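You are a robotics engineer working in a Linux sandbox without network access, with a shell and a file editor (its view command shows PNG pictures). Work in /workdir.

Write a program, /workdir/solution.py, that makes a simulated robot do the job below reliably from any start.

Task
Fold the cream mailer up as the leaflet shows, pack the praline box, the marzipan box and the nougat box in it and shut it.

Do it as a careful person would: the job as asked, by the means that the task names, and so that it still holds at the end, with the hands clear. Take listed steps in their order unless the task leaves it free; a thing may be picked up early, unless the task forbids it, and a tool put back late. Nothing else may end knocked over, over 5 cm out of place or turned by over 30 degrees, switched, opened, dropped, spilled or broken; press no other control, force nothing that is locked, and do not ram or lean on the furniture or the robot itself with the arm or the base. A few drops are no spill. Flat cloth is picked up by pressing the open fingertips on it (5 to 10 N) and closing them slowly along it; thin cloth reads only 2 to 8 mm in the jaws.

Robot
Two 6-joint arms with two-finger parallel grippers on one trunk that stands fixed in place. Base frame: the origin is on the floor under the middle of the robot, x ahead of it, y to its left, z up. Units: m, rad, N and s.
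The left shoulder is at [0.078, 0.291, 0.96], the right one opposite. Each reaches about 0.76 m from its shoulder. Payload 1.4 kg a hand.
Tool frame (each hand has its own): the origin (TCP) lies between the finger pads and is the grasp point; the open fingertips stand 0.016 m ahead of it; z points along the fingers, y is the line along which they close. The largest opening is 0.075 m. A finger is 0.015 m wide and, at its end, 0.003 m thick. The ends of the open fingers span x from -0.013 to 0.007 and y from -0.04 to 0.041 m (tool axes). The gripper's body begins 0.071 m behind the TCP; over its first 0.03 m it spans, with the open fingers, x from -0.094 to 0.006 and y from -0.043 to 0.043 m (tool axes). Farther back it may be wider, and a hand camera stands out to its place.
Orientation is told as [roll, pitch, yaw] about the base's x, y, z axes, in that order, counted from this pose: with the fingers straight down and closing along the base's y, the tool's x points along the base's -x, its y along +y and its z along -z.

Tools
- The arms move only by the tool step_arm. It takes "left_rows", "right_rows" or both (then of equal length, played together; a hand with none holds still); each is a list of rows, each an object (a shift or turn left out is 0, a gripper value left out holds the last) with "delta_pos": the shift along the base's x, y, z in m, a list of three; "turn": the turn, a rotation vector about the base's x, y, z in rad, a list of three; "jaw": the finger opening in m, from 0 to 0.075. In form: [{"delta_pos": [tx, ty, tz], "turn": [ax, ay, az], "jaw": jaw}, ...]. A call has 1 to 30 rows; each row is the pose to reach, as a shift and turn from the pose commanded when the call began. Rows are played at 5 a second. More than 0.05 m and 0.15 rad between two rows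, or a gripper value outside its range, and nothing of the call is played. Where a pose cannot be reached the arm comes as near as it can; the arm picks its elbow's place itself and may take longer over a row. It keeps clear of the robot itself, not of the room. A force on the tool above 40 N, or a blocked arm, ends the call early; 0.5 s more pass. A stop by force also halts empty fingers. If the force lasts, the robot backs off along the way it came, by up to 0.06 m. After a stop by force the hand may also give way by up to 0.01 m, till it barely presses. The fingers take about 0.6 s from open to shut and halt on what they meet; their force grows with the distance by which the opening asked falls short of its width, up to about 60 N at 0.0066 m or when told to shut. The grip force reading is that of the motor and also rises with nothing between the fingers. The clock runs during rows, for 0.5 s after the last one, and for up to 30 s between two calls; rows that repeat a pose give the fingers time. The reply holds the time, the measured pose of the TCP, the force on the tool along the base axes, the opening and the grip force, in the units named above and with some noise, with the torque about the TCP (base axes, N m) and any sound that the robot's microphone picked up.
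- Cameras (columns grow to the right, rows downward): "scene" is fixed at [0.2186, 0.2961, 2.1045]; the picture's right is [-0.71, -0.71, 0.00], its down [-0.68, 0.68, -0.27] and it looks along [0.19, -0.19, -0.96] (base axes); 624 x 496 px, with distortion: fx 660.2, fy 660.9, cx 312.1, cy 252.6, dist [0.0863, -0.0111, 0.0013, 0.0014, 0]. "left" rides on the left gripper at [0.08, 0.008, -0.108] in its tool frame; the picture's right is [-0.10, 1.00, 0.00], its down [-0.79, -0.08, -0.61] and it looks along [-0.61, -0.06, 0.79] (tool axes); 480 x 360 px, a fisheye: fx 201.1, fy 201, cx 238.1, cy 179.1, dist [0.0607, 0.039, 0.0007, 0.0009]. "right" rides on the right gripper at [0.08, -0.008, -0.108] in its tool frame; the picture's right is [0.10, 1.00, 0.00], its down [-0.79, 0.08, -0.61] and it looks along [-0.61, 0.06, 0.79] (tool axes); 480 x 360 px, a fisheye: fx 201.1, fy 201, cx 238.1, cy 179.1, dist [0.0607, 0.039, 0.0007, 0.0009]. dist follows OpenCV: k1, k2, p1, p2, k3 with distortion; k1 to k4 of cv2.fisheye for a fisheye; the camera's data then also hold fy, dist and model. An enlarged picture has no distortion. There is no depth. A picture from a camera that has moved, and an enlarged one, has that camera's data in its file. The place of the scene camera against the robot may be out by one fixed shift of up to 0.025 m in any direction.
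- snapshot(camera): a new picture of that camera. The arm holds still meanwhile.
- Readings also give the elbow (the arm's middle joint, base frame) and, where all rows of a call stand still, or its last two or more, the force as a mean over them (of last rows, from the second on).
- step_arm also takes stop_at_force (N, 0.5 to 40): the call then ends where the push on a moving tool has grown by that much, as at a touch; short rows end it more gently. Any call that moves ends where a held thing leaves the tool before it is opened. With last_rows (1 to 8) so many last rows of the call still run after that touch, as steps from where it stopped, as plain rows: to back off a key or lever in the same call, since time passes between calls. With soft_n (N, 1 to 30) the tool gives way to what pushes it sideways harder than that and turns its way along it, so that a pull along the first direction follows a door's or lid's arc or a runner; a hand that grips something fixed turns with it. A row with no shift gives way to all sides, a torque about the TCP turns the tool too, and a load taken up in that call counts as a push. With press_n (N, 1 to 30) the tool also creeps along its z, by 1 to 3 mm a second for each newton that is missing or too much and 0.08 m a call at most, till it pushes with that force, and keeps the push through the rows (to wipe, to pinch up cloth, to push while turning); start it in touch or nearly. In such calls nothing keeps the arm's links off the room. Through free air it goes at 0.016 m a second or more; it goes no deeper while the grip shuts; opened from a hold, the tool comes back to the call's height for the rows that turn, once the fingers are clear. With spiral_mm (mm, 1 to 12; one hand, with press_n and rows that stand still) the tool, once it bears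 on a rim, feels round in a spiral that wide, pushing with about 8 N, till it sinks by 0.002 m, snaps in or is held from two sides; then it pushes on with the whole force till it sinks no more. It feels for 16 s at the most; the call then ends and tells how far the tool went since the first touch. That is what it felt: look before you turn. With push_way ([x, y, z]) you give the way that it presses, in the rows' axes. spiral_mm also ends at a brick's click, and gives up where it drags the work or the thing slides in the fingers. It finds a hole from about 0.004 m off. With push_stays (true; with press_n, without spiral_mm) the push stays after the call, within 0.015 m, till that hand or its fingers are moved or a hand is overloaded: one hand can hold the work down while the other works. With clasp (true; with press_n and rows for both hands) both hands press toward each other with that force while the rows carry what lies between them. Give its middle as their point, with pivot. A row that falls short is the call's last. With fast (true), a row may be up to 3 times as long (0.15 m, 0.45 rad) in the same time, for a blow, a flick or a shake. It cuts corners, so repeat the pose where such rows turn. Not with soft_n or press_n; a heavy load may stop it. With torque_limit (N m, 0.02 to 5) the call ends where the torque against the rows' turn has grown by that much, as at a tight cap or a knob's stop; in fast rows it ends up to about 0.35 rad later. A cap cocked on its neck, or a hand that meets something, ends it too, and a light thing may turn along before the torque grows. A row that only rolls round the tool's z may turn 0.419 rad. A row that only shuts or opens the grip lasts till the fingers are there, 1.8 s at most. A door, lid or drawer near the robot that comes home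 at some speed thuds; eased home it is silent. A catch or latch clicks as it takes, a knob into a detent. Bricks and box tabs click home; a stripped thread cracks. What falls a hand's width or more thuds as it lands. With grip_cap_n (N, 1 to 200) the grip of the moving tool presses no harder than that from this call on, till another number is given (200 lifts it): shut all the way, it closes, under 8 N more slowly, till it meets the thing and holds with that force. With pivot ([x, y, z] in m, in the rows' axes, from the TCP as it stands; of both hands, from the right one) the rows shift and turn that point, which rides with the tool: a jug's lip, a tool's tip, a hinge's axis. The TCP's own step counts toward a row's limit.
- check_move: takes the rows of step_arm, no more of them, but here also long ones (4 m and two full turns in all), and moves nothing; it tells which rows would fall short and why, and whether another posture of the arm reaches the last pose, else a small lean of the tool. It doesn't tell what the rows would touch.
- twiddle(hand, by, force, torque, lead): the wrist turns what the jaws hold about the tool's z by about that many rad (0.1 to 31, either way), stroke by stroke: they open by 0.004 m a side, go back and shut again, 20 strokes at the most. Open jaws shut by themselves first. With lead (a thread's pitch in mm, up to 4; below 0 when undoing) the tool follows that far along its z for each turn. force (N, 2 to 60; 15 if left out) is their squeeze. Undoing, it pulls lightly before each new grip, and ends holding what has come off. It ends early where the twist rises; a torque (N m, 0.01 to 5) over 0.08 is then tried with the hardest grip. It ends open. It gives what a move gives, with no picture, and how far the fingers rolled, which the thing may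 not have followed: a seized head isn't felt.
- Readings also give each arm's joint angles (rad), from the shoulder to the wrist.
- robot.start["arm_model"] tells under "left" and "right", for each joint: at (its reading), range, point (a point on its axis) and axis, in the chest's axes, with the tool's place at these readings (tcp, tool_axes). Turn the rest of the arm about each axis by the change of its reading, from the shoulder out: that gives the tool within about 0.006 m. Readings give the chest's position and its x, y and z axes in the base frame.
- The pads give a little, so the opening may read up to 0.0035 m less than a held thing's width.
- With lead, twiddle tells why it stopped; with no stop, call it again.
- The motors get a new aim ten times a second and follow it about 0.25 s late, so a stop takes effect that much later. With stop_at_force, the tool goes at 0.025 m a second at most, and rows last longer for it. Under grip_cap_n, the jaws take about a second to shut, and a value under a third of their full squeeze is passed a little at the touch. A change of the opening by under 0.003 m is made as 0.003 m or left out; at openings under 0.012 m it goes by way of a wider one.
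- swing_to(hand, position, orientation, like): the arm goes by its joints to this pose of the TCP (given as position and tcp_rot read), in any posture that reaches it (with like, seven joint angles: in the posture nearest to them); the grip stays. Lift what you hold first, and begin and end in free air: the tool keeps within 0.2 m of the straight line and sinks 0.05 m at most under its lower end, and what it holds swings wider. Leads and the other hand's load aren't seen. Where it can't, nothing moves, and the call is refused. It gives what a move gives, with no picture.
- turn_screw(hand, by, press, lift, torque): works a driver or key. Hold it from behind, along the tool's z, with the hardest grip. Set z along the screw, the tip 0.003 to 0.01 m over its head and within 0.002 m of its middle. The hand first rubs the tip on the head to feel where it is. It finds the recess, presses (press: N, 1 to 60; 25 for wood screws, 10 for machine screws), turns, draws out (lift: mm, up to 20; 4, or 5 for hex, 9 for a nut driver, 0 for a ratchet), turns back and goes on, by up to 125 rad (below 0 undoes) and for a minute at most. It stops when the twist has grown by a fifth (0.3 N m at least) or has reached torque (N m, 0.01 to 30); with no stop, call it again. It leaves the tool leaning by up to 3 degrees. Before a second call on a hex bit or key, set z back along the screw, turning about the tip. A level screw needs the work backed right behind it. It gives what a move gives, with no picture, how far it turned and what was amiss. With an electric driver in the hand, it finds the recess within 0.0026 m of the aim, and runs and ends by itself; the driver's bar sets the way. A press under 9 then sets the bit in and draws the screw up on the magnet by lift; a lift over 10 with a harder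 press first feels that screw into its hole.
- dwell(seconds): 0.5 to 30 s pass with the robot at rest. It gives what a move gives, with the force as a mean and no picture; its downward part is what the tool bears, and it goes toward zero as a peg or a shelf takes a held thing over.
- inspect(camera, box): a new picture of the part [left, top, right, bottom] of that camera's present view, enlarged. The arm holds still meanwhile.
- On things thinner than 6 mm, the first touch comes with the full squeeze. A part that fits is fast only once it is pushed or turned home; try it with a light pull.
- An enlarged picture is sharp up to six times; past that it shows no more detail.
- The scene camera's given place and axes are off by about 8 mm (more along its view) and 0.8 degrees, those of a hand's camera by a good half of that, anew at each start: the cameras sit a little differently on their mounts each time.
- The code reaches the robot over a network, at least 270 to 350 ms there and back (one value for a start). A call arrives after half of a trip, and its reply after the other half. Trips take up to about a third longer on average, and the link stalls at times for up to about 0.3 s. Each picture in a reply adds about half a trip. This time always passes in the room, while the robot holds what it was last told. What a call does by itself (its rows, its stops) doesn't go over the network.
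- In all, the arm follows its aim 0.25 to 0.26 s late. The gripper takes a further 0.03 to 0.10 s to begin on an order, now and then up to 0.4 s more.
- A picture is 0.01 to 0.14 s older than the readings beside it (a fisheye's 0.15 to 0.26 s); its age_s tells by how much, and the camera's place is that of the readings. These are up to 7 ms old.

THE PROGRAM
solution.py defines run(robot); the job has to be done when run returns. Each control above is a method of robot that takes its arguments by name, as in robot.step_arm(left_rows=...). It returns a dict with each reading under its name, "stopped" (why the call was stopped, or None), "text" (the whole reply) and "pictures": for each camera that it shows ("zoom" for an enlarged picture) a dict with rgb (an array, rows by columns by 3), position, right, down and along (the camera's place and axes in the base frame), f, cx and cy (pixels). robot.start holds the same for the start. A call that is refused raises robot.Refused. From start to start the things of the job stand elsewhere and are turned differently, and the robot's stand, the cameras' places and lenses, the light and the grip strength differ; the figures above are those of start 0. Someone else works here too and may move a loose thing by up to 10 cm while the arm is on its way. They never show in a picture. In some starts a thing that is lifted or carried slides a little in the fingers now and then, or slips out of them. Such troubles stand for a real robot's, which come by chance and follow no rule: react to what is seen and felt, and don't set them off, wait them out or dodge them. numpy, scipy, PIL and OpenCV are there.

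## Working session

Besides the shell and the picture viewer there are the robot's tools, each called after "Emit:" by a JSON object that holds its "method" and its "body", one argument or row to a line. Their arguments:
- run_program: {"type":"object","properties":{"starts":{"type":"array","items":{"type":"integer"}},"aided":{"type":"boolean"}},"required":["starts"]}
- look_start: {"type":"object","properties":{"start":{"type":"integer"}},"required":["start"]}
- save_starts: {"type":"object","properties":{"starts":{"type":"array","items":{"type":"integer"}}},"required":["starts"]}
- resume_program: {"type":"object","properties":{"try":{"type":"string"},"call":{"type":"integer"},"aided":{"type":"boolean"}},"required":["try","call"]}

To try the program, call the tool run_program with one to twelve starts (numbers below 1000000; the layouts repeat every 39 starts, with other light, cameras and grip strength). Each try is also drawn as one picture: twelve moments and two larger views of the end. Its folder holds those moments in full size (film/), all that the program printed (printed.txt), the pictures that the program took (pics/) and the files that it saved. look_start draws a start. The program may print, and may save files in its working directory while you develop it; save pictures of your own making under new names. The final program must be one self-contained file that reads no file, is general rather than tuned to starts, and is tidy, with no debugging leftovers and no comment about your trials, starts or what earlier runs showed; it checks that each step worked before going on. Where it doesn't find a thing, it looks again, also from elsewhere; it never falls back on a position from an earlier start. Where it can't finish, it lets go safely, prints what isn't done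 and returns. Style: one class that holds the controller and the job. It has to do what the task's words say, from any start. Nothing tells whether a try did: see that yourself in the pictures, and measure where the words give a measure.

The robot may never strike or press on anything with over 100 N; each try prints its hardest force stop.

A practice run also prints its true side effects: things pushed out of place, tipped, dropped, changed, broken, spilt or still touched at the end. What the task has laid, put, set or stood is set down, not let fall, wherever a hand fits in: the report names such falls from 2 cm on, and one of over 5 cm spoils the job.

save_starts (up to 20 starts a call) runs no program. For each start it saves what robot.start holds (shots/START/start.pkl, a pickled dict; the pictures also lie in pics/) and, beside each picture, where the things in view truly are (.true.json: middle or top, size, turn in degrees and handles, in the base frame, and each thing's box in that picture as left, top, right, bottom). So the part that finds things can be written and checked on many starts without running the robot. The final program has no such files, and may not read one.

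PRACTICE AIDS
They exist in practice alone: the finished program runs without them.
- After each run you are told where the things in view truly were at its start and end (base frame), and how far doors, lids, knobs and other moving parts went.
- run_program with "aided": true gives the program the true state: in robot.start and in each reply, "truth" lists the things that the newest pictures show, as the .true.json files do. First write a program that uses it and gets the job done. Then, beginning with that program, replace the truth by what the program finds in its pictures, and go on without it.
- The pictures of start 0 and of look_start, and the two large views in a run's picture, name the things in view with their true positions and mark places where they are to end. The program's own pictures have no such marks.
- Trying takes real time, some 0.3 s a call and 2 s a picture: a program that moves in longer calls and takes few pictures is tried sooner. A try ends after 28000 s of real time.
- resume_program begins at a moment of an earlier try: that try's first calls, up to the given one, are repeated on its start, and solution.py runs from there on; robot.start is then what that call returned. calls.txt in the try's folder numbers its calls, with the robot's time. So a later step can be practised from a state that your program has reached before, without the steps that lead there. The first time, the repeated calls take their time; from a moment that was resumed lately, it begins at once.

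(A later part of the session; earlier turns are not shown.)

```bash
cd /workdir && sed -n '1020,1345p' dev/job.py
```

```text
        return best

    # ---- keeping clear ----

    def scene(self, folds, place=None, tip=("front", 0.0)):
        """The panels' frames with these crease angles, at this place, with the floor tipped up about a crease."""
        state = self.state.copy()
        state[PLACE] = state[PLACE] if place is None else place
        for name, angle in folds.items():
            state[FOLD][NAMES.index(name)] = np.radians(angle)
        (rots, shifts), k = self.frames(state), NAMES.index(tip[0])
        hinge, rot = rots[0] @ HINGES[k] + shifts[0], turn(-np.radians(tip[1]) * rots[0] @ AXES[k])
        return rot @ rots, hinge + (shifts - hinge) @ rot.T

    def body(self, hand, q, jaw):
        """Points on the hand and the forearm, and round the wrist those that only the other arm has to keep off."""
        place, axes = self.true_pose(hand, q)
        joints = self.forward(hand, q)[2]
        centres = np.r_[np.linspace(joints[2], joints[3], 6), joints[4:]]
        return np.r_[place + (HAND + jaw * HAND_SIDE) @ axes.T, (centres[:, None] + 0.042 * BALL).reshape(-1, 3),
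                     joints[4] + 0.058 * BALL.repeat(2, 0)]

    def sent_body(self, hand, aim):
        """The arm's points as it is commanded at this aim. That is what the robot keeps the other arm off."""
        row = dict(aim, q=self.joints_at(hand, aim))
        return self.body(hand, row["q"] + self.give(hand, row), aim["jaw"])

    def obstacle(self, hand):
        return cKDTree(self.body(hand, self.last[hand]["q"], self.last[hand]["jaw"]))

    def room(self, points, scene, touch, other, least=-np.inf):
        """The least spare distance in mm, up to a roomy one. touch tells, by panel, how much of the fingers may meet it."""
        (rots, shifts), reach = scene, FROM_TIP[:len(points)]
        spare = min(ROOMY, (points[reach >= touch.get("table", 0), 2].min() - TABLE) * 1000 - 4)
        if other is not None and spare >= least:
            spare = min(spare, other.query(points[::2], eps=0.1, distance_upper_bound=(22 + ROOMY) / 1000)[0].min() * 1000 - 22)
        if spare < least:
            return spare
        heights = points @ rots[:, :, 2].T - (shifts * rots[:, :, 2]).sum(1)
        near, panel = np.nonzero((np.abs(heights) < (5 + ROOMY) / 1000) & (reach[:, None] >= [touch.get(name, 0) for name in NAMES]))
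        local = np.einsum("ni,nij->nj", points[near] - shifts[panel], rots[panel])
        spare = np.hypot(look_up(GAPS, local, panel) / 2, local[:, 2] * 1000).min(initial=spare + 5) - 5
        low, high = points.min(0) - 0.025, points.max(0) + 0.025
        for name, (centre, yaw, half) in self.blocks.items():
            extent = np.abs(frame := turn(UP * yaw)) @ half
            if (centre + extent > low).all() and (centre - extent < high).all():
                beyond = np.abs(frame.T @ (points[reach >= touch.get(name, 0)] - centre).T) - half[:, None]
                spare = min(spare, beyond.max(0).min() * 1000 - (3 if name in TREATS else 8))
        return spare

    def slack(self, hand, q):
        """How far the joints are from their stops, on a scale like that of the room."""
        limits = self.chain[hand]["limits"]
        stops = np.minimum(q - limits[:, 0], limits[:, 1] - q) - (0.1, 0.1, 0.2, 0.08, 0.15, 0.08)
        return min(70 * stops.min(), self.own_room(hand, q))

    def own_room(self, hand, q):
        """The spare distance in mm between the hand and its own upper arm."""
        if q[2] < 2.1:
            return ROOMY
        place, axes, joints, _ = self.forward(hand, q)
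        upper = np.r_[np.linspace(joints[0] - 0.05 * UP, joints[1], 5), np.linspace(joints[1], joints[2], 10)]
        return cKDTree(upper).query(place + HAND[::3] @ axes.T)[0].min() * 1000 - 54

    def rehearse(self, hand, aims, other=None, least=0.0):
        """The spare room at each aim, up to the first that cannot be taken, and the arm's points there."""
        q, spares, bodies, least, before = self.chain[hand]["rest"], [], [], max(least, 0) - self.daring, None
        for aim in aims:
            place = aim["point"] - aim["axes"] @ aim["at"]
            glove = place + (HAND + aim["jaw"] * HAND_SIDE) @ aim["axes"].T
            if aim["axes"][2, 2] > 0.35 or self.room(glove, aim["scene"], aim.get("touch", {}), other, least) < least:
                break
            q, possible = self.joints_for(hand, place, aim["axes"], q)
            if not possible or self.slack(hand, q) < -self.daring:
                break
            points = self.body(hand, q, aim["jaw"])
            steps = [points]
            if aim["scene"] is before:
                steps += list(np.linspace(bodies[-1], points, 2 + int(np.abs(points - bodies[-1]).max() / 0.011))[1:-1])
            spare, before = min(self.room(step, aim["scene"], aim.get("touch", {}), other) for step in steps), aim["scene"]
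            if spare < -self.daring:
                break
            spares.append(min(spare, self.slack(hand, q)))
            bodies.append(points)
        return spares, bodies

    def insist(self, plan, *given):
        """Make a plan that was found possible before, with a little less room to spare if need be."""
        daring = self.daring
        try:
            return plan(*given)
        except Setback:
            self.daring = 4.0
            return plan(*given)
        finally:
            self.daring = daring

    def go_to(self, hand, aim):
        """Bring the hand to the aim through free air, by the shortest way that is clear."""
        def detours(axes):
            return [np.zeros(3), 0.06 * UP, -0.06 * axes[:, 2], 0.13 * UP, 0.08 * UP - 0.09 * axes[:, 2], np.array([0, -0.08 * SIGN[hand], 0.025])]

        place, axes = self.true_pose(hand, self.last[hand]["q"])
        scene, other, best = self.scene({}), self.obstacle(OTHER[hand]), (np.inf, [dict(aim, swing=True)])
        middle = (place + aim["point"]) / 2
        vias = [None] + [np.array([middle[0] + x, middle[1] - SIGN[hand] * y, TABLE + z]) for x, y, z in VIAS]
        for via, (rise, fall) in product(vias, sorted(product(detours(axes), detours(aim["axes"])), key=np.linalg.norm)):
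            if best[0] < 3 or via is not None and np.linalg.norm([rise, fall]) > 0.1:
                continue
            way = [dict(point=place + axes @ TIP + rise)] * bool(rise.any())
            way += [] if via is None else [dict(point=via, axes=self.leant(hand, via), swing=True)]
            way += [dict(aim, point=aim["point"] + fall, swing=True)] + [aim] * bool(fall.any())
            try:
                rows = self.plan(hand, way, 30)
            except Setback:
                continue
            joints, cost = np.concatenate([np.linspace(a["q"], b["q"], 3)[1:] for a, b in zip(rows, rows[1:])]), 0.01 * len(rows)
            for i, q in enumerate(joints):
                wanted = min(1.5 * i, 1.5 * (len(joints) - 1 - i), 9)
                room = self.room(self.body(hand, q, rows[1 + i // 2]["jaw"]), scene, aim.get("touch", {}) if wanted < 9 else {}, other)
                if self.carried and hand == "right":
                    place_now, axes_now = self.true_pose(hand, q)
                    room = min(room, self.room(place_now + self.cargo @ axes_now.T, scene, {}, other))
                cost += max(0, wanted - min(room, self.own_room(hand, q)))
                if cost > best[0]:
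                    break
            else:
                best = (cost, way)
        if best[0] > 40: print('  tight way', hand, round(best[0], 0))
        if best[0] > 150:
            raise Setback(f"the {hand} hand finds no free way")
        self.travel({hand: [dict(aim, pace=20 if self.carried else 30) for aim in best[1]]})

    def get_to(self, hand, aim):
        """Go to the aim if there is one; gives whether the hand has come there."""
        try:
            if aim:
                self.go_to(hand, aim)
        except Setback:
            return False
        return bool(aim)

    def vantage(self, hand, target, far, ahead, aside, spin=0):
        """An aim from which the open hand looks at the target from so far off, back and outward by about these angles, or None."""
        across, scene = unit(np.cross(target - self.chain[hand]["points"][0], UP)), self.scene({})
        for lean, squint in sorted(product((0, 8, -8, 16, -16, 24, -24, 32, 40), (0, 12, 24, 34)), key=lambda way: np.hypot(way[0], way[1] / 2)):
            line, axes = (turn(across * np.radians(lean)) @ turn(np.radians([SIGN[hand] * angle, -ahead, 0]))
                          @ turn(UP * np.radians(SIGN[hand] * spin)) @ DOWNWARD for angle in (aside, max(aside - squint, 0)))
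            aim = dict(point=target - far * line[:, 2], axes=axes, at=TIP, jaw=0.075, scene=scene)
            if aim["point"][2] > TABLE + 0.08 and sum(self.rehearse(hand, [aim], self.obstacle(OTHER[hand]))[0]) > 8:
                return aim
        return None

    def park(self, hand, first=0):
        """Stand off to the hand's own side, with the camera on the mailer."""
        rots, shifts = self.scene({})
        middle = ((rots[EDGE_PANEL] @ EDGE_POINT[..., None])[..., 0] + shifts[EDGE_PANEL]).mean(0)
        for way in (PARKS * 2)[first:]:
            if self.get_to(hand, self.vantage(hand, middle, *way)):
                return
        raise Setback(f"the {hand} hand finds no place to look from")

    # ---- keeping track of things ----

    def survey(self):
        """Find the blank, learn each arm's errors from pictures of it, and find what stands round it."""
        for hand in HANDS:
            self.anchor(hand)
        self.travel({hand: [self.lookout(0.3, -0.4 * SIGN[hand], 0)] for hand in HANDS})
        for hand in HANDS:
            self.calibrate(hand)
        self.take_bearings(self.snap("left"))
        views = []
        for spot in ((0.31, 0.3, -4), (0.4, 0.17, 35)):
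            self.travel({"left": [self.lookout(*spot)]})
            views.append(self.snap("left"))
        self.table_edge = self.find_table_edge(views)
        leaflet = self.find_leaflet(views[-1])
        if leaflet:
            self.blocks["leaflet"] = leaflet
        self.park("left")
        for name in TREATS:
            if name not in self.blocks and not self.find_treat(name):
                raise Setback(f"the {name} is nowhere to be seen")
        frame = turn(UP * self.blocks["marzipan box"][1])
        spots = np.array([self.blocks[name][0] for name in TREATS]) @ frame
        self.blocks["board"] = (frame @ np.r_[(spots.min(0) + spots.max(0))[:2] / 2, TABLE + BOARD / 2], self.blocks["marzipan box"][1],
                                np.r_[np.ptp(spots, axis=0)[:2] / 2 + (0.043, 0.07), BOARD / 2])

    @staticmethod
    def lookout(x, y, lean):
        return dict(point=np.array([x, y, TABLE + 0.25]), axes=turn(np.radians([0, -lean, 0])) @ DOWNWARD, jaw=0.075, swing=True)

    def overview(self):
        """Roughly where the flat blank lies, by the scene camera or else by the left hand's."""
        found = []
        for spot in [None] + LOOKOUTS:
            if spot:
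                self.travel({"left": [self.lookout(*spot)], "right": [self.lookout(0.3, -0.4, 0)]})
            found += [self.search_blank(self.snap(camera)) for camera in (("scene", "left") if spot else ("scene",))]
            score, place = max(found, key=lambda result: result[0])
            print('blank', round(score, 2), g(place * [1000, 1000, 57.3]), end=' ')
            if score > 0.3 - 0.03 * len(found):
                return place
        raise Setback("the mailer is nowhere to be seen")

    def calibrate(self, hand):
        """Picture the flat blank from several postures of the arm, until it has lain still meanwhile and the pictures fit."""
        for _ in range(4):
            self.state[PLACE] = before = self.overview()
            views = []
            for way in SURVEY_WAYS:
                if self.get_to(hand, self.vantage(hand, self.world(np.array([0, 50, 0])) - (0.02, 0.04 * SIGN[hand], 0), *way)):
                    views.append(self.snap(hand))
            self.park(hand)
            views.insert(0, self.snap(hand))
            if self.apart(before, self.overview()) < 0.02:
                print(hand, len(views), 'seat', round(self.seat_camera(hand, views), 2), end=' ')
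                self.loosen(50, 20)
                for _ in range(2):
                    views = [view for view in views if not self.take_bearings(view)]
                print()
                if len(views) < 3:
                    return
        raise Setback(f"the {hand} hand's pictures do not fit the blank")

    def take_bearings(self, view):
        """Refine the estimate on a picture of the flat blank, however far off the arm's errors still put it."""
        view["place"], view["axes"] = self.camera_pose(view, self.state)
        (score, place), before, start = self.search_blank(view, self.state[PLACE]), (self.state.copy(), self.cov.copy()), self.state.copy()
        if score > 0.1:
            start[PLACE] = place
        fit = self.track([view], (16, 10, 6, 4, 2.5, 2), start)
        print(f'{score:.2f}/{fit:.2f}', end=' ')
        if fit < 0.5:
            self.state, self.cov = before
        return fit >= 0.5

    @staticmethod
    def apart(first, second):
        """How far two places of the mailer put its parts from each other."""
        return np.linalg.norm(np.r_[first[:2] - second[:2], 0.12 * wrapped(first[2] - second[2])])

    def locate(self, views, thorough=False, least=0.3):
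        """Find the mailer's place and creases in these pictures, whether or not the last step came off. Gives the fit."""
        expected, found = (self.state.copy(), self.cov.copy()), []
        free = self.free()
        change = (self.state[FOLD] - self.seen) * free
        doubt = np.maximum(np.abs(change) / 2.5, np.radians(np.where(free, 5, 2.5)) * (np.abs(self.state[FOLD]) > 0.1))
        doubt = np.sqrt(np.maximum(doubt ** 2 - np.diag(self.cov)[FOLD], 0)) * [name not in self.latched for name in NAMES]
        chained = np.abs(change[PARENTS]).max() > 0.45
        for shift, yaw, share in ((6, 3, 1.0), (36, 10, 0.8)):
            for undone in (0, 0.5, 1) if chained else (0,):
                self.state, self.cov = expected[0].copy(), expected[1].copy()
                self.state[FOLD] -= undone * change
                self.loosen(shift, yaw, np.degrees(doubt))
                fit = self.track(views, start=self.search(views))
                found.append((share * self.support(views, self.state).sum() - 8 * (undone > 0), fit, self.state, self.cov))
            _, fit, self.state, self.cov = max(found, key=lambda result: result[0])
            if fit > 0.55:
                break
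        if fit < least:
            self.state, self.cov = expected
            return fit
        if thorough:
            self.sweep(views)
        for top, inner in [(side + " top", side + " inner") for side in HANDS if side + " top" not in self.latched]:
            curl = self.fold(top) + self.fold(inner)
            self.set_folds({top: 0.4 * curl, inner: 0.6 * curl})
        self.seen = self.state[FOLD].copy()
        self.rests.update({name: self.fold(name) for name, led in zip(NAMES, self.led()) if not led})
        rots, shifts = self.scene({})
        for hand, (name, _) in self.held.items():
            (place, axes), k = self.true_pose(hand, self.last[hand]["q"]), NAMES.index(name)
            self.held[hand] = name, ((place + axes @ TIP - shifts[k]) @ rots[k], rots[k].T @ axes)
        return fit

    def led(self):
        """Which creases lie between the floor and a pinched panel."""
        return CARRIES[:, [NAMES.index(name) for name, _ in self.held.values()]].any(1)

    def free(self):
        return np.array([name not in self.latched for name in NAMES]) & ~self.led()

    def glance(self, hand):
        """Check on the mailer from where the hand is."""
        expected = self.state[PLACE].copy()
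        if self.locate([self.snap(hand)]) < 0.2 or self.apart(expected, self.state[PLACE]) > 0.025:
            raise Setback("the mailer is not where it was")

    def look(self):
        """Stand off with the free hands and see how the mailer is, from elsewhere if need be."""
        free = sorted(set(HANDS) - set(self.held), key=lambda hand: self.pose(hand)[0][2])
        for first, least in enumerate((0.5, 0.45, 0.4)):
            for hand in free:
                self.park(hand, first)
            if self.locate([self.snap(hand) for hand in free], True, least) >= least:
                return
            self.loosen(20, 8, [10 * (name not in self.latched and abs(self.fold(name)) > 6) for name in NAMES])
        raise Setback("the mailer cannot be made out")

    def spot_treats(self, view, least=0.48):
        """Note where this picture shows the boxes of the loose treats, and give their names."""
        loose, found, view["outlines"] = [name for name in TREATS if name not in self.packed], {}, self.outline_maps(view)
        guesses = [(name, *self.blocks[name][:2]) for name in loose if name in self.blocks]
        for name in loose:
            score, centre, yaw = self.search_treat(view, name, TABLE + 0.025)
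            guesses += [(name, np.r_[centre[:2], TABLE + BOARD + TREATS[name][2]], yaw)] * (score > 0.18)
        for guess in guesses:
            if unit(guess[1] - view["place"]) @ view["axes"][:, 2] < 0.5 or guess[0] in found and np.linalg.norm(found[guess[0]][1] - guess[1]) < 0.02:
                continue
            clear, centre, yaw = self.fit_treat(view, *guess)
            name = self.which_treat(view, centre, yaw, guess[0])
            print(f'{guess[0][:3]}>{str(name)[:3]} {clear:.2f}', end=' ')
            if name in loose and clear > found.get(name, (least,))[0]:
                found[name] = (clear, centre, yaw)
        for name, (_, centre, yaw) in found.items():
            before = self.blocks[name][1] if name in self.blocks else yaw
            self.blocks[name] = (centre, before + wrapped(2 * (yaw - before)) / 2, np.array(TREATS[name]))
        return found

    def find_treat(self, name):
        """Look for a treat's box where it was seen last, then all over the table; the other loose ones are noted too."""
        near = [(*self.blocks[other][0][:2], ahead) for other in (name, *TREATS) if other in self.blocks for ahead in (12, -4)][:2]
        for x, y, ahead in near + [(*spot, 12) for spot in SEARCH_SPOTS]:
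            if self.get_to("right", self.vantage("right", np.array([x, y, TABLE]), 0.23, ahead, 0)) and name in self.spot_treats(self.snap("right")):
```

```bash
cd /workdir && sed -n '1345,1730p' dev/job.py
```

```text
            if self.get_to("right", self.vantage("right", np.array([x, y, TABLE]), 0.23, ahead, 0)) and name in self.spot_treats(self.snap("right")):
                return True
        return False

    # ---- ways of handling the card ----

    def course(self, *stops, step=8):
        """Crease angles in small steps from the present ones through the stops."""
        path = [{name: self.fold(name) for stop in stops for name in stop}]
        for stop in stops:
            start = path[-1]
            count = 1 + int(max(abs(angle - start[name]) for name, angle in stop.items()) / step)
            path += [{name: angle + (stop.get(name, angle) - angle) * (i + 1) / count for name, angle in start.items()}
                     for i in range(count)]
        return path

    def at_rest(self, path):
        """Where the creases spring back to after this course."""
        rests = {name: self.rests[name] for name in path[0]}
        for folds in path:
            for name, angle in folds.items():
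                way = np.sign(angle - rests[name])
                if abs(angle - rests[name]) > ELASTIC:
                    rests[name] = way * max(way * rests[name], min(way * KEPT * (angle - way * ELASTIC), way * angle - ELASTIC))
        return rests

    def effort(self, name, aim, folds, rests, press):
        """The force and torque at a pinch that hold the creases bent and press the floor on the table."""
        (rots, shifts), point, rows, wanted = aim["scene"], aim["point"], [], []
        for k in np.flatnonzero(CARRIES[1:, NAMES.index(name)]) + 1:
            hinge, axis = rots[k] @ HINGES[k] + shifts[k], rots[k] @ AXES[k]
            rows.append(np.r_[np.cross(axis, point - hinge), axis] / 0.01)
            bent = folds.get(NAMES[k], self.fold(NAMES[k])) - rests.get(NAMES[k], self.rests[NAMES[k]])
            wanted.append(SPRING[k] * np.radians(np.clip(bent, -YIELD, YIELD)) / 0.01)
        on_floor = np.block([[rots[0].T, np.zeros((3, 3))], [np.cross(rots[0].T, point - shifts[0]), rots[0].T]])
        spread = np.array([2, 2, 2, 0.25, 0.5, 0.15])
        rows = np.r_[rows, on_floor / spread[:, None], np.eye(6)[3:] / 0.4]
        return np.linalg.lstsq(rows, np.r_[wanted, 0, 0, -press / spread[2], np.zeros(6)])[0]

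    @staticmethod
    def grasp(spot, into, side):
        """A pinch on the flat blank: the fingertips' spot and the tool's axes."""
        across = side * np.cross(UP, into)
        return np.array(spot), np.c_[across, np.cross(into, across), into]

    def pinches(self, name):
        """Ways to pinch a panel."""
        if name == "lid":
            for s, angle, v, side in product((1, -1), (0, 6, 12, 24, 36), (0.161, 0.169, 0.177), (1, -1)):
                yield self.grasp((s * 0.068, v, 0), (-s * cosd(angle), -sind(angle), 0), side)
            return
        _, hinge, axis, outline = PANELS[name]
        outline, mask = np.array(outline) / 1000, MASKS[NAMES.index(name)]
        centre, out = (outline.min(0) + outline.max(0)) / 2, np.array([-axis[1], axis[0]])
        for angle in np.arange(-105, 106, 7.5):
            into = -turn(UP * np.radians(angle)) @ np.r_[out, 0]
            across = np.cross(UP, into)
            for share in (0, -0.14, 0.14, -0.28, 0.28):
                line = centre + across[:2] * share * np.ptp(outline @ across[:2]) - np.outer(np.arange(120) / 1000, into[:2])
                spot = line[np.argmin(covered(mask, line))] + 0.021 * into[:2]
                if covered(mask, spot + 0.008 * BALL[:, :2]).all() and (spot - np.array(hinge) / 1000) @ out > 0.018:
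                    yield from (self.grasp(np.r_[spot, 0], into, side) for side in (1, -1))

    @staticmethod
    def on_panel(name, grasp, scene, jaw=0.0, back=0.0, **more):
        """An aim that rides with a panel, `back` behind the grasp along the fingers."""
        (spot, grip), rot, shift = grasp, scene[0][NAMES.index(name)], scene[1][NAMES.index(name)]
        return dict(point=rot @ (spot - back * grip[:, 2]) + shift, axes=rot @ grip, at=TIP, jaw=jaw, scene=scene,
                    touch=dict.fromkeys([name] + [side + " wing" for side in HANDS if name == "lid"], 72), **more)

    def find_hold(self, hand, bodies, scenes, spots, force):
        """The aim for pressing the card down with the shut fingers, clear of the other arm's way."""
        other, best = cKDTree(np.concatenate(bodies + [self.obstacle(OTHER[hand]).data])), (-np.inf, None)
        for spot in spots:
            touch = {name: 14 for name, mask in zip(NAMES, MASKS) if covered(mask, np.array(spot) / 1000 + 0.02 * BALL[:, :2]).any()}
            touch["table"] = 14
            point = self.world(np.r_[spot, 4.0])
            away = (point - self.chain[hand]["points"][0])[:2]
            for way in HOLD_WAYS:
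                cost = np.linalg.norm(np.subtract(spot, spots[0])) / 8 + max(0, np.hypot(*way[1:]) - 12) / 2.5 + max(0, -SIGN[hand] * way[1]) / 8
                axes = self.basis() @ self.attitude(*way)
                if 12 - cost <= best[0] or np.linalg.norm(away - 0.2 * axes[:2, 2]) > 0.52:
                    continue
                aim = dict(point=point, axes=axes, at=TIP, jaw=0.0, touch=touch, load=np.r_[-force * UP, 0, 0, 0])
                aims = [dict(aim, scene=scene) for scene in scenes[::-1]] + [dict(aim, point=point + h * UP, scene=scenes[0]) for h in (0.02, 0.05)]
                spares = self.rehearse(hand, aims, other, best[0] + cost)[0]
                if len(spares) == len(aims) and (spare := min(*spares, other.query(self.sent_body(hand, aim))[0].min() * 1000 - 22)) > 0:
                    best = max(best, (spare - cost, aim), key=lambda way: way[0])
        if best[1] is None:
            raise Setback(f"the {hand} hand finds no spot to hold the mailer down")
        return best[1]

    def press(self, hand, aim):
        self.go_to(hand, dict(aim, point=aim["point"] + 0.05 * UP, load=np.zeros(6)))
        self.move({hand: self.landing(aim)}, 15)

    @staticmethod
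    def landing(aim):
        """Aims that set the fingertips down first and only then bear on them."""
        on = dict(aim, point=aim["point"] - 0.003 * UP, load=np.zeros(6))
        return [dict(on, point=aim["point"] + 0.01 * UP), dict(on, pace=4), dict(on, rows=2), dict(aim, rows=2), dict(aim, rows=2)]

    def let_go(self, *hands):
        """Take pressing fingers off the card."""
        tips = {hand: place + axes @ TIP for hand in hands for place, axes in [self.pose(hand)]}
        self.move({hand: [dict(point=tip + 0.004 * UP), dict(point=tip + 0.05 * UP)] for hand, tip in tips.items()}, 15)

    def plan_grip(self, hand, name, start, scenes, bodies):
        """The roomiest pinch on this panel that the hand can keep through the scenes, clear of the other arm's way."""
        other, best = cKDTree(np.concatenate(bodies + [np.zeros((1, 3))])), (0.0, None)
        for grasp in self.pinches(name):
            spares, bodies = self.rehearse(hand, [self.on_panel(name, grasp, scene, 0.003) for scene in scenes], other)
            come = len(spares) == len(scenes) and self.bodies(hand, [self.on_panel(name, grasp, start, OPEN, back) for back in (0, 0.022, self.clear_of(name))])
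            if come:
                best = max(best, (min(come[0], *spares) + 300 * min(0.065, other.query(bodies[0])[0].min()), grasp), key=lambda way: way[0])
        if best[1] is None:
            raise Setback(f"the {hand} hand cannot take the {name}")
        return best[1]

    @staticmethod
    def clear_of(name):
        """How far behind a pinch the fingers are clear of the card."""
        return 0.085 if name == "lid" else 0.045

    def pinch(self, hand, name, grasp):
        self.go_to(hand, self.on_panel(name, grasp, self.scene({}), OPEN, self.clear_of(name)))
        self.glance(hand)
        scene = self.scene({})
        self.steer(hand, [self.on_panel(name, grasp, scene, OPEN, back) for back in (self.clear_of(name), 0)], pace=12)
        self.held[hand] = name, grasp
        self.move({hand: [self.on_panel(name, grasp, scene, 0.008, rows=3, ease=True), self.on_panel(name, grasp, scene, rows=5)]}, trimmed=True)
        self.check_pinch(hand)

    def gripping(self, hand):
        return self.reading[hand + "_width"] > 0.001

    def check_pinch(self, hand):
        if not self.gripping(hand):
            raise Setback(f"the {hand} hand does not have the {self.held[hand][0]}")

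    def holding(self, hand, scene, press=0.0, **more):
        return self.on_panel(*self.held[hand], scene, load=np.r_[-press * UP, 0, 0, 0], **more)

    def lead(self, hand, path, press=0.0, stay=0, heave=lambda folds: 0.0):
        """Lead the creases by the pinched panel along the course, as far as the hand reaches, and stay for so many seconds.

        press is the force on the floor, heave gives a downward force that the creases take on top of their own."""
        (name, grasp), aims = self.held[hand], []
        for count, folds in enumerate(path, 1):
            aim = self.on_panel(name, grasp, self.scene(folds), folds=folds)
            aims.append(dict(aim, load=self.effort(name, aim, folds, self.at_rest(path[:count]), press) - heave(folds) * np.r_[UP, 0, 0, 0]))
        aims[1:] = takewhile(lambda aim: self.joints_for(hand, aim["point"] - aim["axes"] @ TIP, aim["axes"], self.last[hand]["q"])[1], aims[1:])
        self.move({hand: aims + [dict(aims[-1], rows=2 + 5 * stay)]}, 10)
        self.rests.update(self.at_rest(path[:len(aims)]))
        self.check_pinch(hand)

    def sprung(self):
        """Where the creases that a hand holds would rest without it."""
        return {name: self.rests[name] for name, led in zip(NAMES, self.led()) if led}

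    def relax(self, hand):
        self.lead(hand, self.course(self.sprung()))

    def tow(self, hand, goal):
        """Draw the mailer over the table by the pinched panel."""
        places = self.route(goal)
        aims = [self.on_panel(*self.held[hand], self.scene({}, place), load=self.last[hand]["load"]) for place in places]
        self.move({hand: aims + [dict(aims[-1], rows=2)]}, 15)
        self.state[PLACE] = places[-1]
        self.check_pinch(hand)

    def release(self, hand):
        (name, grasp), scene = self.held.pop(hand), self.scene({})
        self.move({hand: [self.on_panel(name, grasp, scene, OPEN, rows=4), self.on_panel(name, grasp, scene, OPEN, self.clear_of(name))]}, 12)

    # ---- moving the mailer ----

    def leeway(self, places):
        """For each place of the mailer, how far it keeps from the things round it, in mm."""
        card = self.edge_points(*self.scene({}, np.zeros(3)), UP, slice(None, None, 4))[0]
        points = (card[:, 0] + 1j * card[:, 1]) * np.exp(1j * places[:, 2:]) + places[:, :2] @ [[1], [1j]]
        spare = (np.minimum(points.real.mean(1) - 0.02, places[:, 0] + 0.03) - self.table_edge) * 1000
        for centre, yaw, half in self.blocks.values():
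            near = (points - centre[:2] @ [1, 1j]) * np.exp(-1j * yaw)
            beside = np.maximum(np.abs(near.real) - half[0], np.abs(near.imag) - half[1])
            spare = np.minimum(spare, np.maximum(beside, card[:, 2] - centre[2] - half[2]).min(1) * 1000)
        return spare

    def suppose(self, places, plan):
        """The first of these places at which the plan can be made, and that plan."""
        state, last = self.state.copy(), dict(self.last)
        for place in places:
            self.state[PLACE] = place
            try:
                return place, plan()
            except Setback:
                continue
            finally:
                self.state, self.last = state.copy(), dict(last)
        raise Setback("the hands find no place where they can work on the mailer")

    def places_near(self, x, y, yaw, inset=0.07):
        """Free places for the standing mailer, so far in from the table's edge; the nearest to this one first."""
        steps = np.array(list(product((0, -0.025, 0.025, -0.05), (0, 0.04, -0.04, 0.08, 0.12, 0.16, 0.2), (0, -10, 10, -20))))
        steps = steps[np.argsort(np.linalg.norm(steps / (0.025, 0.05, 9), axis=1), kind="stable")]
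        places = (steps + (x, y, yaw)) * (1, 1, np.pi / 180)
        return places[(self.leeway(places) > 15) & (places[:, 0] > self.table_edge + inset)][:14]

    def flat_places(self):
        """Free places at which the right hand reaches the wing and can lead it over; the best first."""
        wanted = np.clip(self.table_edge + 0.07, 0.335, 0.365)
        x, y, more = np.array(list(product(np.arange(0.315, 0.38, 0.01), np.arange(0.16, 0.33, 0.02), (0, 6, -6)))).T
        places = np.c_[x, y, -np.radians(108.5 + 200 * (x - 0.325) + 50 * (y - 0.2) + more)]
        cost = np.hypot(2 * (x - wanted), y - 0.2) + np.abs(more - 2) / 100 + 0.01 * np.maximum(25 - self.leeway(places), 0)
        return places[np.argsort(cost)[:12]]

    def arrange(self, plan, places, within=np.inf):
        """Make the plan. If it cannot be made here, or not so near to one of the places, bring the mailer to the first that allows it."""
        goal = None
        for moves in range(10):
            here, others = self.state[PLACE].copy(), list(places())
            stay = moves > 4 or min((self.apart(here, place) for place in others), default=0) < within
            if stay and goal is not None and self.apart(here, goal) < 0.02:
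                with suppress(Setback):
                    return self.insist(self.suppose, [here], plan)[1]
                others = [place for place in others if self.apart(here, place) > 0.015]
            goal, made = self.suppose([here] + others if stay else others + [here], plan)
            if goal is here:
                return made
            self.bring(goal)
            self.look()
        raise Setback("the mailer does not come to where the hands can work on it")

    def bring(self, goal):
        """Take the mailer toward this place: by a wall or wing if one can be pinched, else by pressing on it."""
        scenes = [self.scene({}, place) for place in self.route(goal)[::-4]]
        ways = list(product(["front"] * (self.fold("front") > 50) + [side + " wing" for side in HANDS if self.fold("back") > 20], HANDS))
        for name, hand in ways:
            try:
                grasp = self.plan_grip(hand, name, self.scene({}), scenes, [])
            except Setback:
                continue
            self.pinch(hand, name, grasp)
            self.tow(hand, goal)
            return self.release(hand)
        self.slide(self.route(goal))

    def route(self, goal):
        """Places in small steps from the blank's present one to the goal, round what is in the way."""
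        start, best = self.state[PLACE].copy(), (np.inf, None)
        start[2] = goal[2] + wrapped(start[2] - goal[2])
        parts = np.linspace(0, 1, 13)[1:, None]
        for *shift, share in [(0, 0, 0.5)] + list(product(np.arange(-0.12, 0.121, 0.04), np.arange(-0.08, 0.161, 0.04), (0, 0.25, 0.5, 0.75, 1))):
            via = np.r_[(start[:2] + goal[:2]) / 2 + shift, start[2] + share * (goal[2] - start[2])]
            places = np.r_[[start], start + parts * (via - start), via + parts * (goal - via)]
            length = np.cumsum(np.r_[0, np.linalg.norm(np.diff(places, axis=0) * (1, 1, 0.15), axis=1)])
            if length[-1] < best[0]:
                spare = self.leeway(places)
                cost = length[-1] + 0.02 * np.maximum(min(25, spare[0], spare[-1]) - 3 - spare, 0).max()
                steps = np.linspace(0, length[-1], 2 + int(length[-1] / 0.012))
                if cost < best[0]:
                    best = (cost, np.array([np.interp(steps, length, column) for column in places.T]).T)
        return best[1]

    def plan_slide(self, places):
        """Tracks for both hands' fingertips on the flat card, along as many of the places as they can follow."""
        spots = np.stack(np.meshgrid(np.arange(-0.2, 0.21, 0.02), np.arange(-0.1, 0.27, 0.02)), -1).reshape(-1, 2)
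        raised = CARRIES[np.abs(self.state[FOLD]) > 0.15].any(0)
        flat = BLANK * (GAPS[raised].min(0, initial=255) > 60)
        spots = spots[covered(flat, spots[:, None] + 0.016 * BALL[:, :2]).all(1)] @ [1, 1j]
        turns, middles = np.exp(1j * places[:, 2:]), places[:, :2] @ [[1], [1j]]
        tracks = spots * turns + middles
        travel = np.abs(tracks - tracks[0])
        tracks += (SLIP + 0.01 / (travel + 0.015)) * (tracks - tracks[0])
        under = (tracks - middles) / turns
        doubt = 0.01 + 0.15 * travel[..., None, None]
        astray = ~covered(flat, np.stack([under.real, under.imag], -1)[:, :, None] + doubt * BALL[:, :2]).all(-1)
        strain = {}
        for hand in HANDS:
            far = np.abs(tracks - self.chain[hand]["points"][0][:2] @ [1, 1j])
            strain[hand] = np.max([(far - 0.44) / 0.16, (0.32 - far) / 0.08, astray * 2.0,
                                   (max(0.28, self.table_edge + 0.02) + 0.03 - tracks.real) / 0.03], 0)
        apart = tracks[:, :, None] - tracks[:, None]
        worst = np.maximum(np.maximum(strain["left"][:, :, None], strain["right"][:, None]),
                           np.maximum((0.27 - np.abs(apart)) / 0.08, (0.22 - apart.imag) / 0.1))
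        worst = np.maximum.accumulate(worst)
        for count in range(np.sum(worst.min((1, 2)) < 1), 1, -1):
            for pair in np.argsort(worst[count - 1], axis=None)[:min(8, np.sum(worst[count - 1] < 1))]:
                ways = {hand: self.along(hand, tracks[:count, pick]) for hand, pick in zip(HANDS, np.unravel_index(pair, worst.shape[1:]))}
                arms = [[self.bodies(hand, [ways[hand][k]]) for hand in HANDS] for k in (0, count // 2, -1)]
                if all(left and right and cKDTree(left[1][0]).query(right[1][0])[0].min() > 0.045 for left, right in arms):
                    return ways, places[:count]
        return {}, places[:1]

    def plan_drag(self, goal):
        """A track for one hand's fingertips on the floor panel, straight toward the goal as far as there is room."""
        start = self.state[PLACE]
        places = np.linspace(start, np.r_[goal[:2], start[2]], 2 + int(np.hypot(*(goal - start)[:2]) / 0.012))[:8]
        spare = self.leeway(places)
        places = places[np.minimum.accumulate(spare) >= min(spare[0] - 1, 15)]
        track = (self.world(np.array([0, 25, 0]))[:2] + (1.2 + SLIP) * (places - start)[:, :2]) @ [1, 1j]
        for hand in sorted(HANDS, key=lambda hand: SIGN[hand] * start[1]):
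            if len(places) > 2 and self.bodies(hand, self.along(hand, track)):
                return {hand: self.along(hand, track)}, places
        return {}, places[:1]

    def along(self, hand, track):
        """Aims for the shut fingertips on the flat card, at points given as complex numbers."""
        points, scene = np.c_[track.real, track.imag, np.full(len(track), TABLE + 0.004)], self.scene({})
        return [dict(point=point, axes=self.leant(hand, point), at=TIP, jaw=0.0, scene=scene, touch=dict.fromkeys(NAMES + ["table"], 30))
                for point in points]

    def slide(self, route, force=8.0):
        """Press the blank with both hands and draw it along the route; where they get nowhere, draw it nearer with one."""
        ways, places = self.plan_slide(route)
        if len(places) < min(5, len(route)):
            ways, places = max((ways, places), self.plan_drag(route[-1]), key=lambda plan: len(plan[1]))
        if not ways:
            raise Setback("the hands cannot draw the blank along")
        for hand in sorted(ways, key=lambda hand: -self.obstacle(OTHER[hand]).query(ways[hand][0]["point"] + 0.1 * UP)[0]):
            self.go_to(hand, dict(ways[hand][0], point=ways[hand][0]["point"] + 0.04 * UP))
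        self.move({hand: self.landing(dict(way[0], load=np.r_[-force * UP, 0, 0, 0])) for hand, way in ways.items()}, 15)
        for way in ways.values():
            for aim, step in zip(way, np.gradient([aim["point"] for aim in way], axis=0)):
                aim["load"] = np.r_[force * (0.4 * unit(step + 1e-9) - UP), 0, 0, 0]
        self.move({hand: way + [dict(way[-1], rows=2), dict(way[-1], load=np.r_[-force * UP, 0, 0, 0], rows=2)]
                   for hand, way in ways.items()})
        self.let_go(*ways)
        self.loosen(42 * self.apart(places[0], places[-1]) ** 0.5, 10 / len(ways))
        self.state[PLACE] = places[-1]

    def leant(self, hand, point):
        """Fingers down, with the wrist leant toward the shoulder by as much as the distance asks."""
        way = point - self.chain[hand]["points"][0]
        lean = np.interp(np.hypot(*way[:2]), (0.4, 0.48, 0.62), (0, 8, 36))
        return turn(UP * np.arctan2(way[1], way[0])) @ turn(np.radians([0, -lean, 0])) @ DOWNWARD

    # ---- the back and front walls ----

    def by_flap(self, name, axes, far, height, jaw=28, force=(0, 0), aside=0.0, **more):
        """An aim for the outer fingertip, so far out from a flat flap's crease and so high."""
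        out, _, middle = outer_edge(name)
        return self.aim(middle + far * out + height * UP + aside * np.cross(UP, out), axes, jaw,
                        force[0] * out + force[1] * UP, at=(0, jaw / 2 * np.sign(axes[:, 1] @ out), 16),
                        scene=self.scene(more.get("folds", {})), touch={name: 70, "table": 12}, **more)

    def lift_by_edge(self, hand, name, axes, push):
        """Press one fingertip against a flat flap's cut edge and raise the flap by friction, in one stroke."""
        def at(angle, force=(0, 0), gap=0.0, rows=1):
            far = reach + gap
            return self.by_flap(name, axes, far * cosd(angle), far * sind(angle), force=force, rows=rows)

        reach = outer_edge(name)[1]
        self.move({hand: [self.by_flap(name, axes, reach + 7, 25), dict(at(0, (0, -3), 7), pace=5), at(0, (0, -3), 7, 2)]})
        aims = [at(0, (-push, -4), rows=rows) for rows in (5, 2)]
        for angle in np.linspace(4, LIFTED, 14):
            way, across = angle - 5, 1.5 + angle / 40
            aims.append(at(angle, (-push * cosd(way) - across * sind(way), across * cosd(way) - push * sind(way))))
        self.move({hand: aims + [aims[-1], at(LIFTED - 6, gap=3, rows=4)]})
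        self.peak(hand, name, {})
        self.set_folds(self.at_rest([{name: LIFTED - 6}]))
        self.move({hand: [self.by_flap(name, axes, reach + 8, 35)]}, 10)

    def push_over(self, name, axes, first, last, aside=0.0):
        """Aims that hook one finger under a slightly raised flap and carry its edge round the crease."""
        out, reach, _ = outer_edge(name)
        lean = np.degrees(np.arctan2(-axes[:, 2] @ out, -axes[2, 2]))

        def at(angle, gap, pushing):
            turned = min(angle + lean, 90)
            far, beside = reach - 13 * sind(turned), 13 * cosd(turned) + 1.5 * sind(turned)
            force = pushing * SPRING[NAMES.index(name)] * np.radians(min(angle - first + 5, YIELD)) / far * 1000
            return self.by_flap(name, axes, far * cosd(angle) + beside * sind(angle) + gap, 1.5 + far * sind(angle) - beside * cosd(angle),
                                32, (-force * sind(angle), force * cosd(angle)), aside, pace=7, folds={name: angle})

        rest = self.at_rest([{name: last}])[name]
        come = [self.by_flap(name, axes, reach * cosd(first) + 8, reach * sind(first) + 15, 32, aside=aside, folds={name: first}), at(first, 9, 0)]
        work = [at(angle, -2 * cosd(min(angle + lean, 90)), 1) for angle in np.linspace(first, last, 2 + int((last - first) / 8))]
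        leave = [at(angle, 0, 0.5 * (angle > rest + 11)) for angle in np.linspace(last, rest, 2 + int((last - rest) / 12))[1:]]
        leave += [at(rest, 10, 0), self.by_flap(name, axes, reach * cosd(rest) + 12, reach + 20, 32, aside=aside, folds={name: rest})]
        return come, work, leave

    def bodies(self, hand, aims, other=None):
        """The least spare room along these aims and the arm's points, or None where one cannot be taken."""
        spares, bodies = self.rehearse(hand, aims, other)
        return (min(spares), bodies) if len(spares) == len(aims) else None
```

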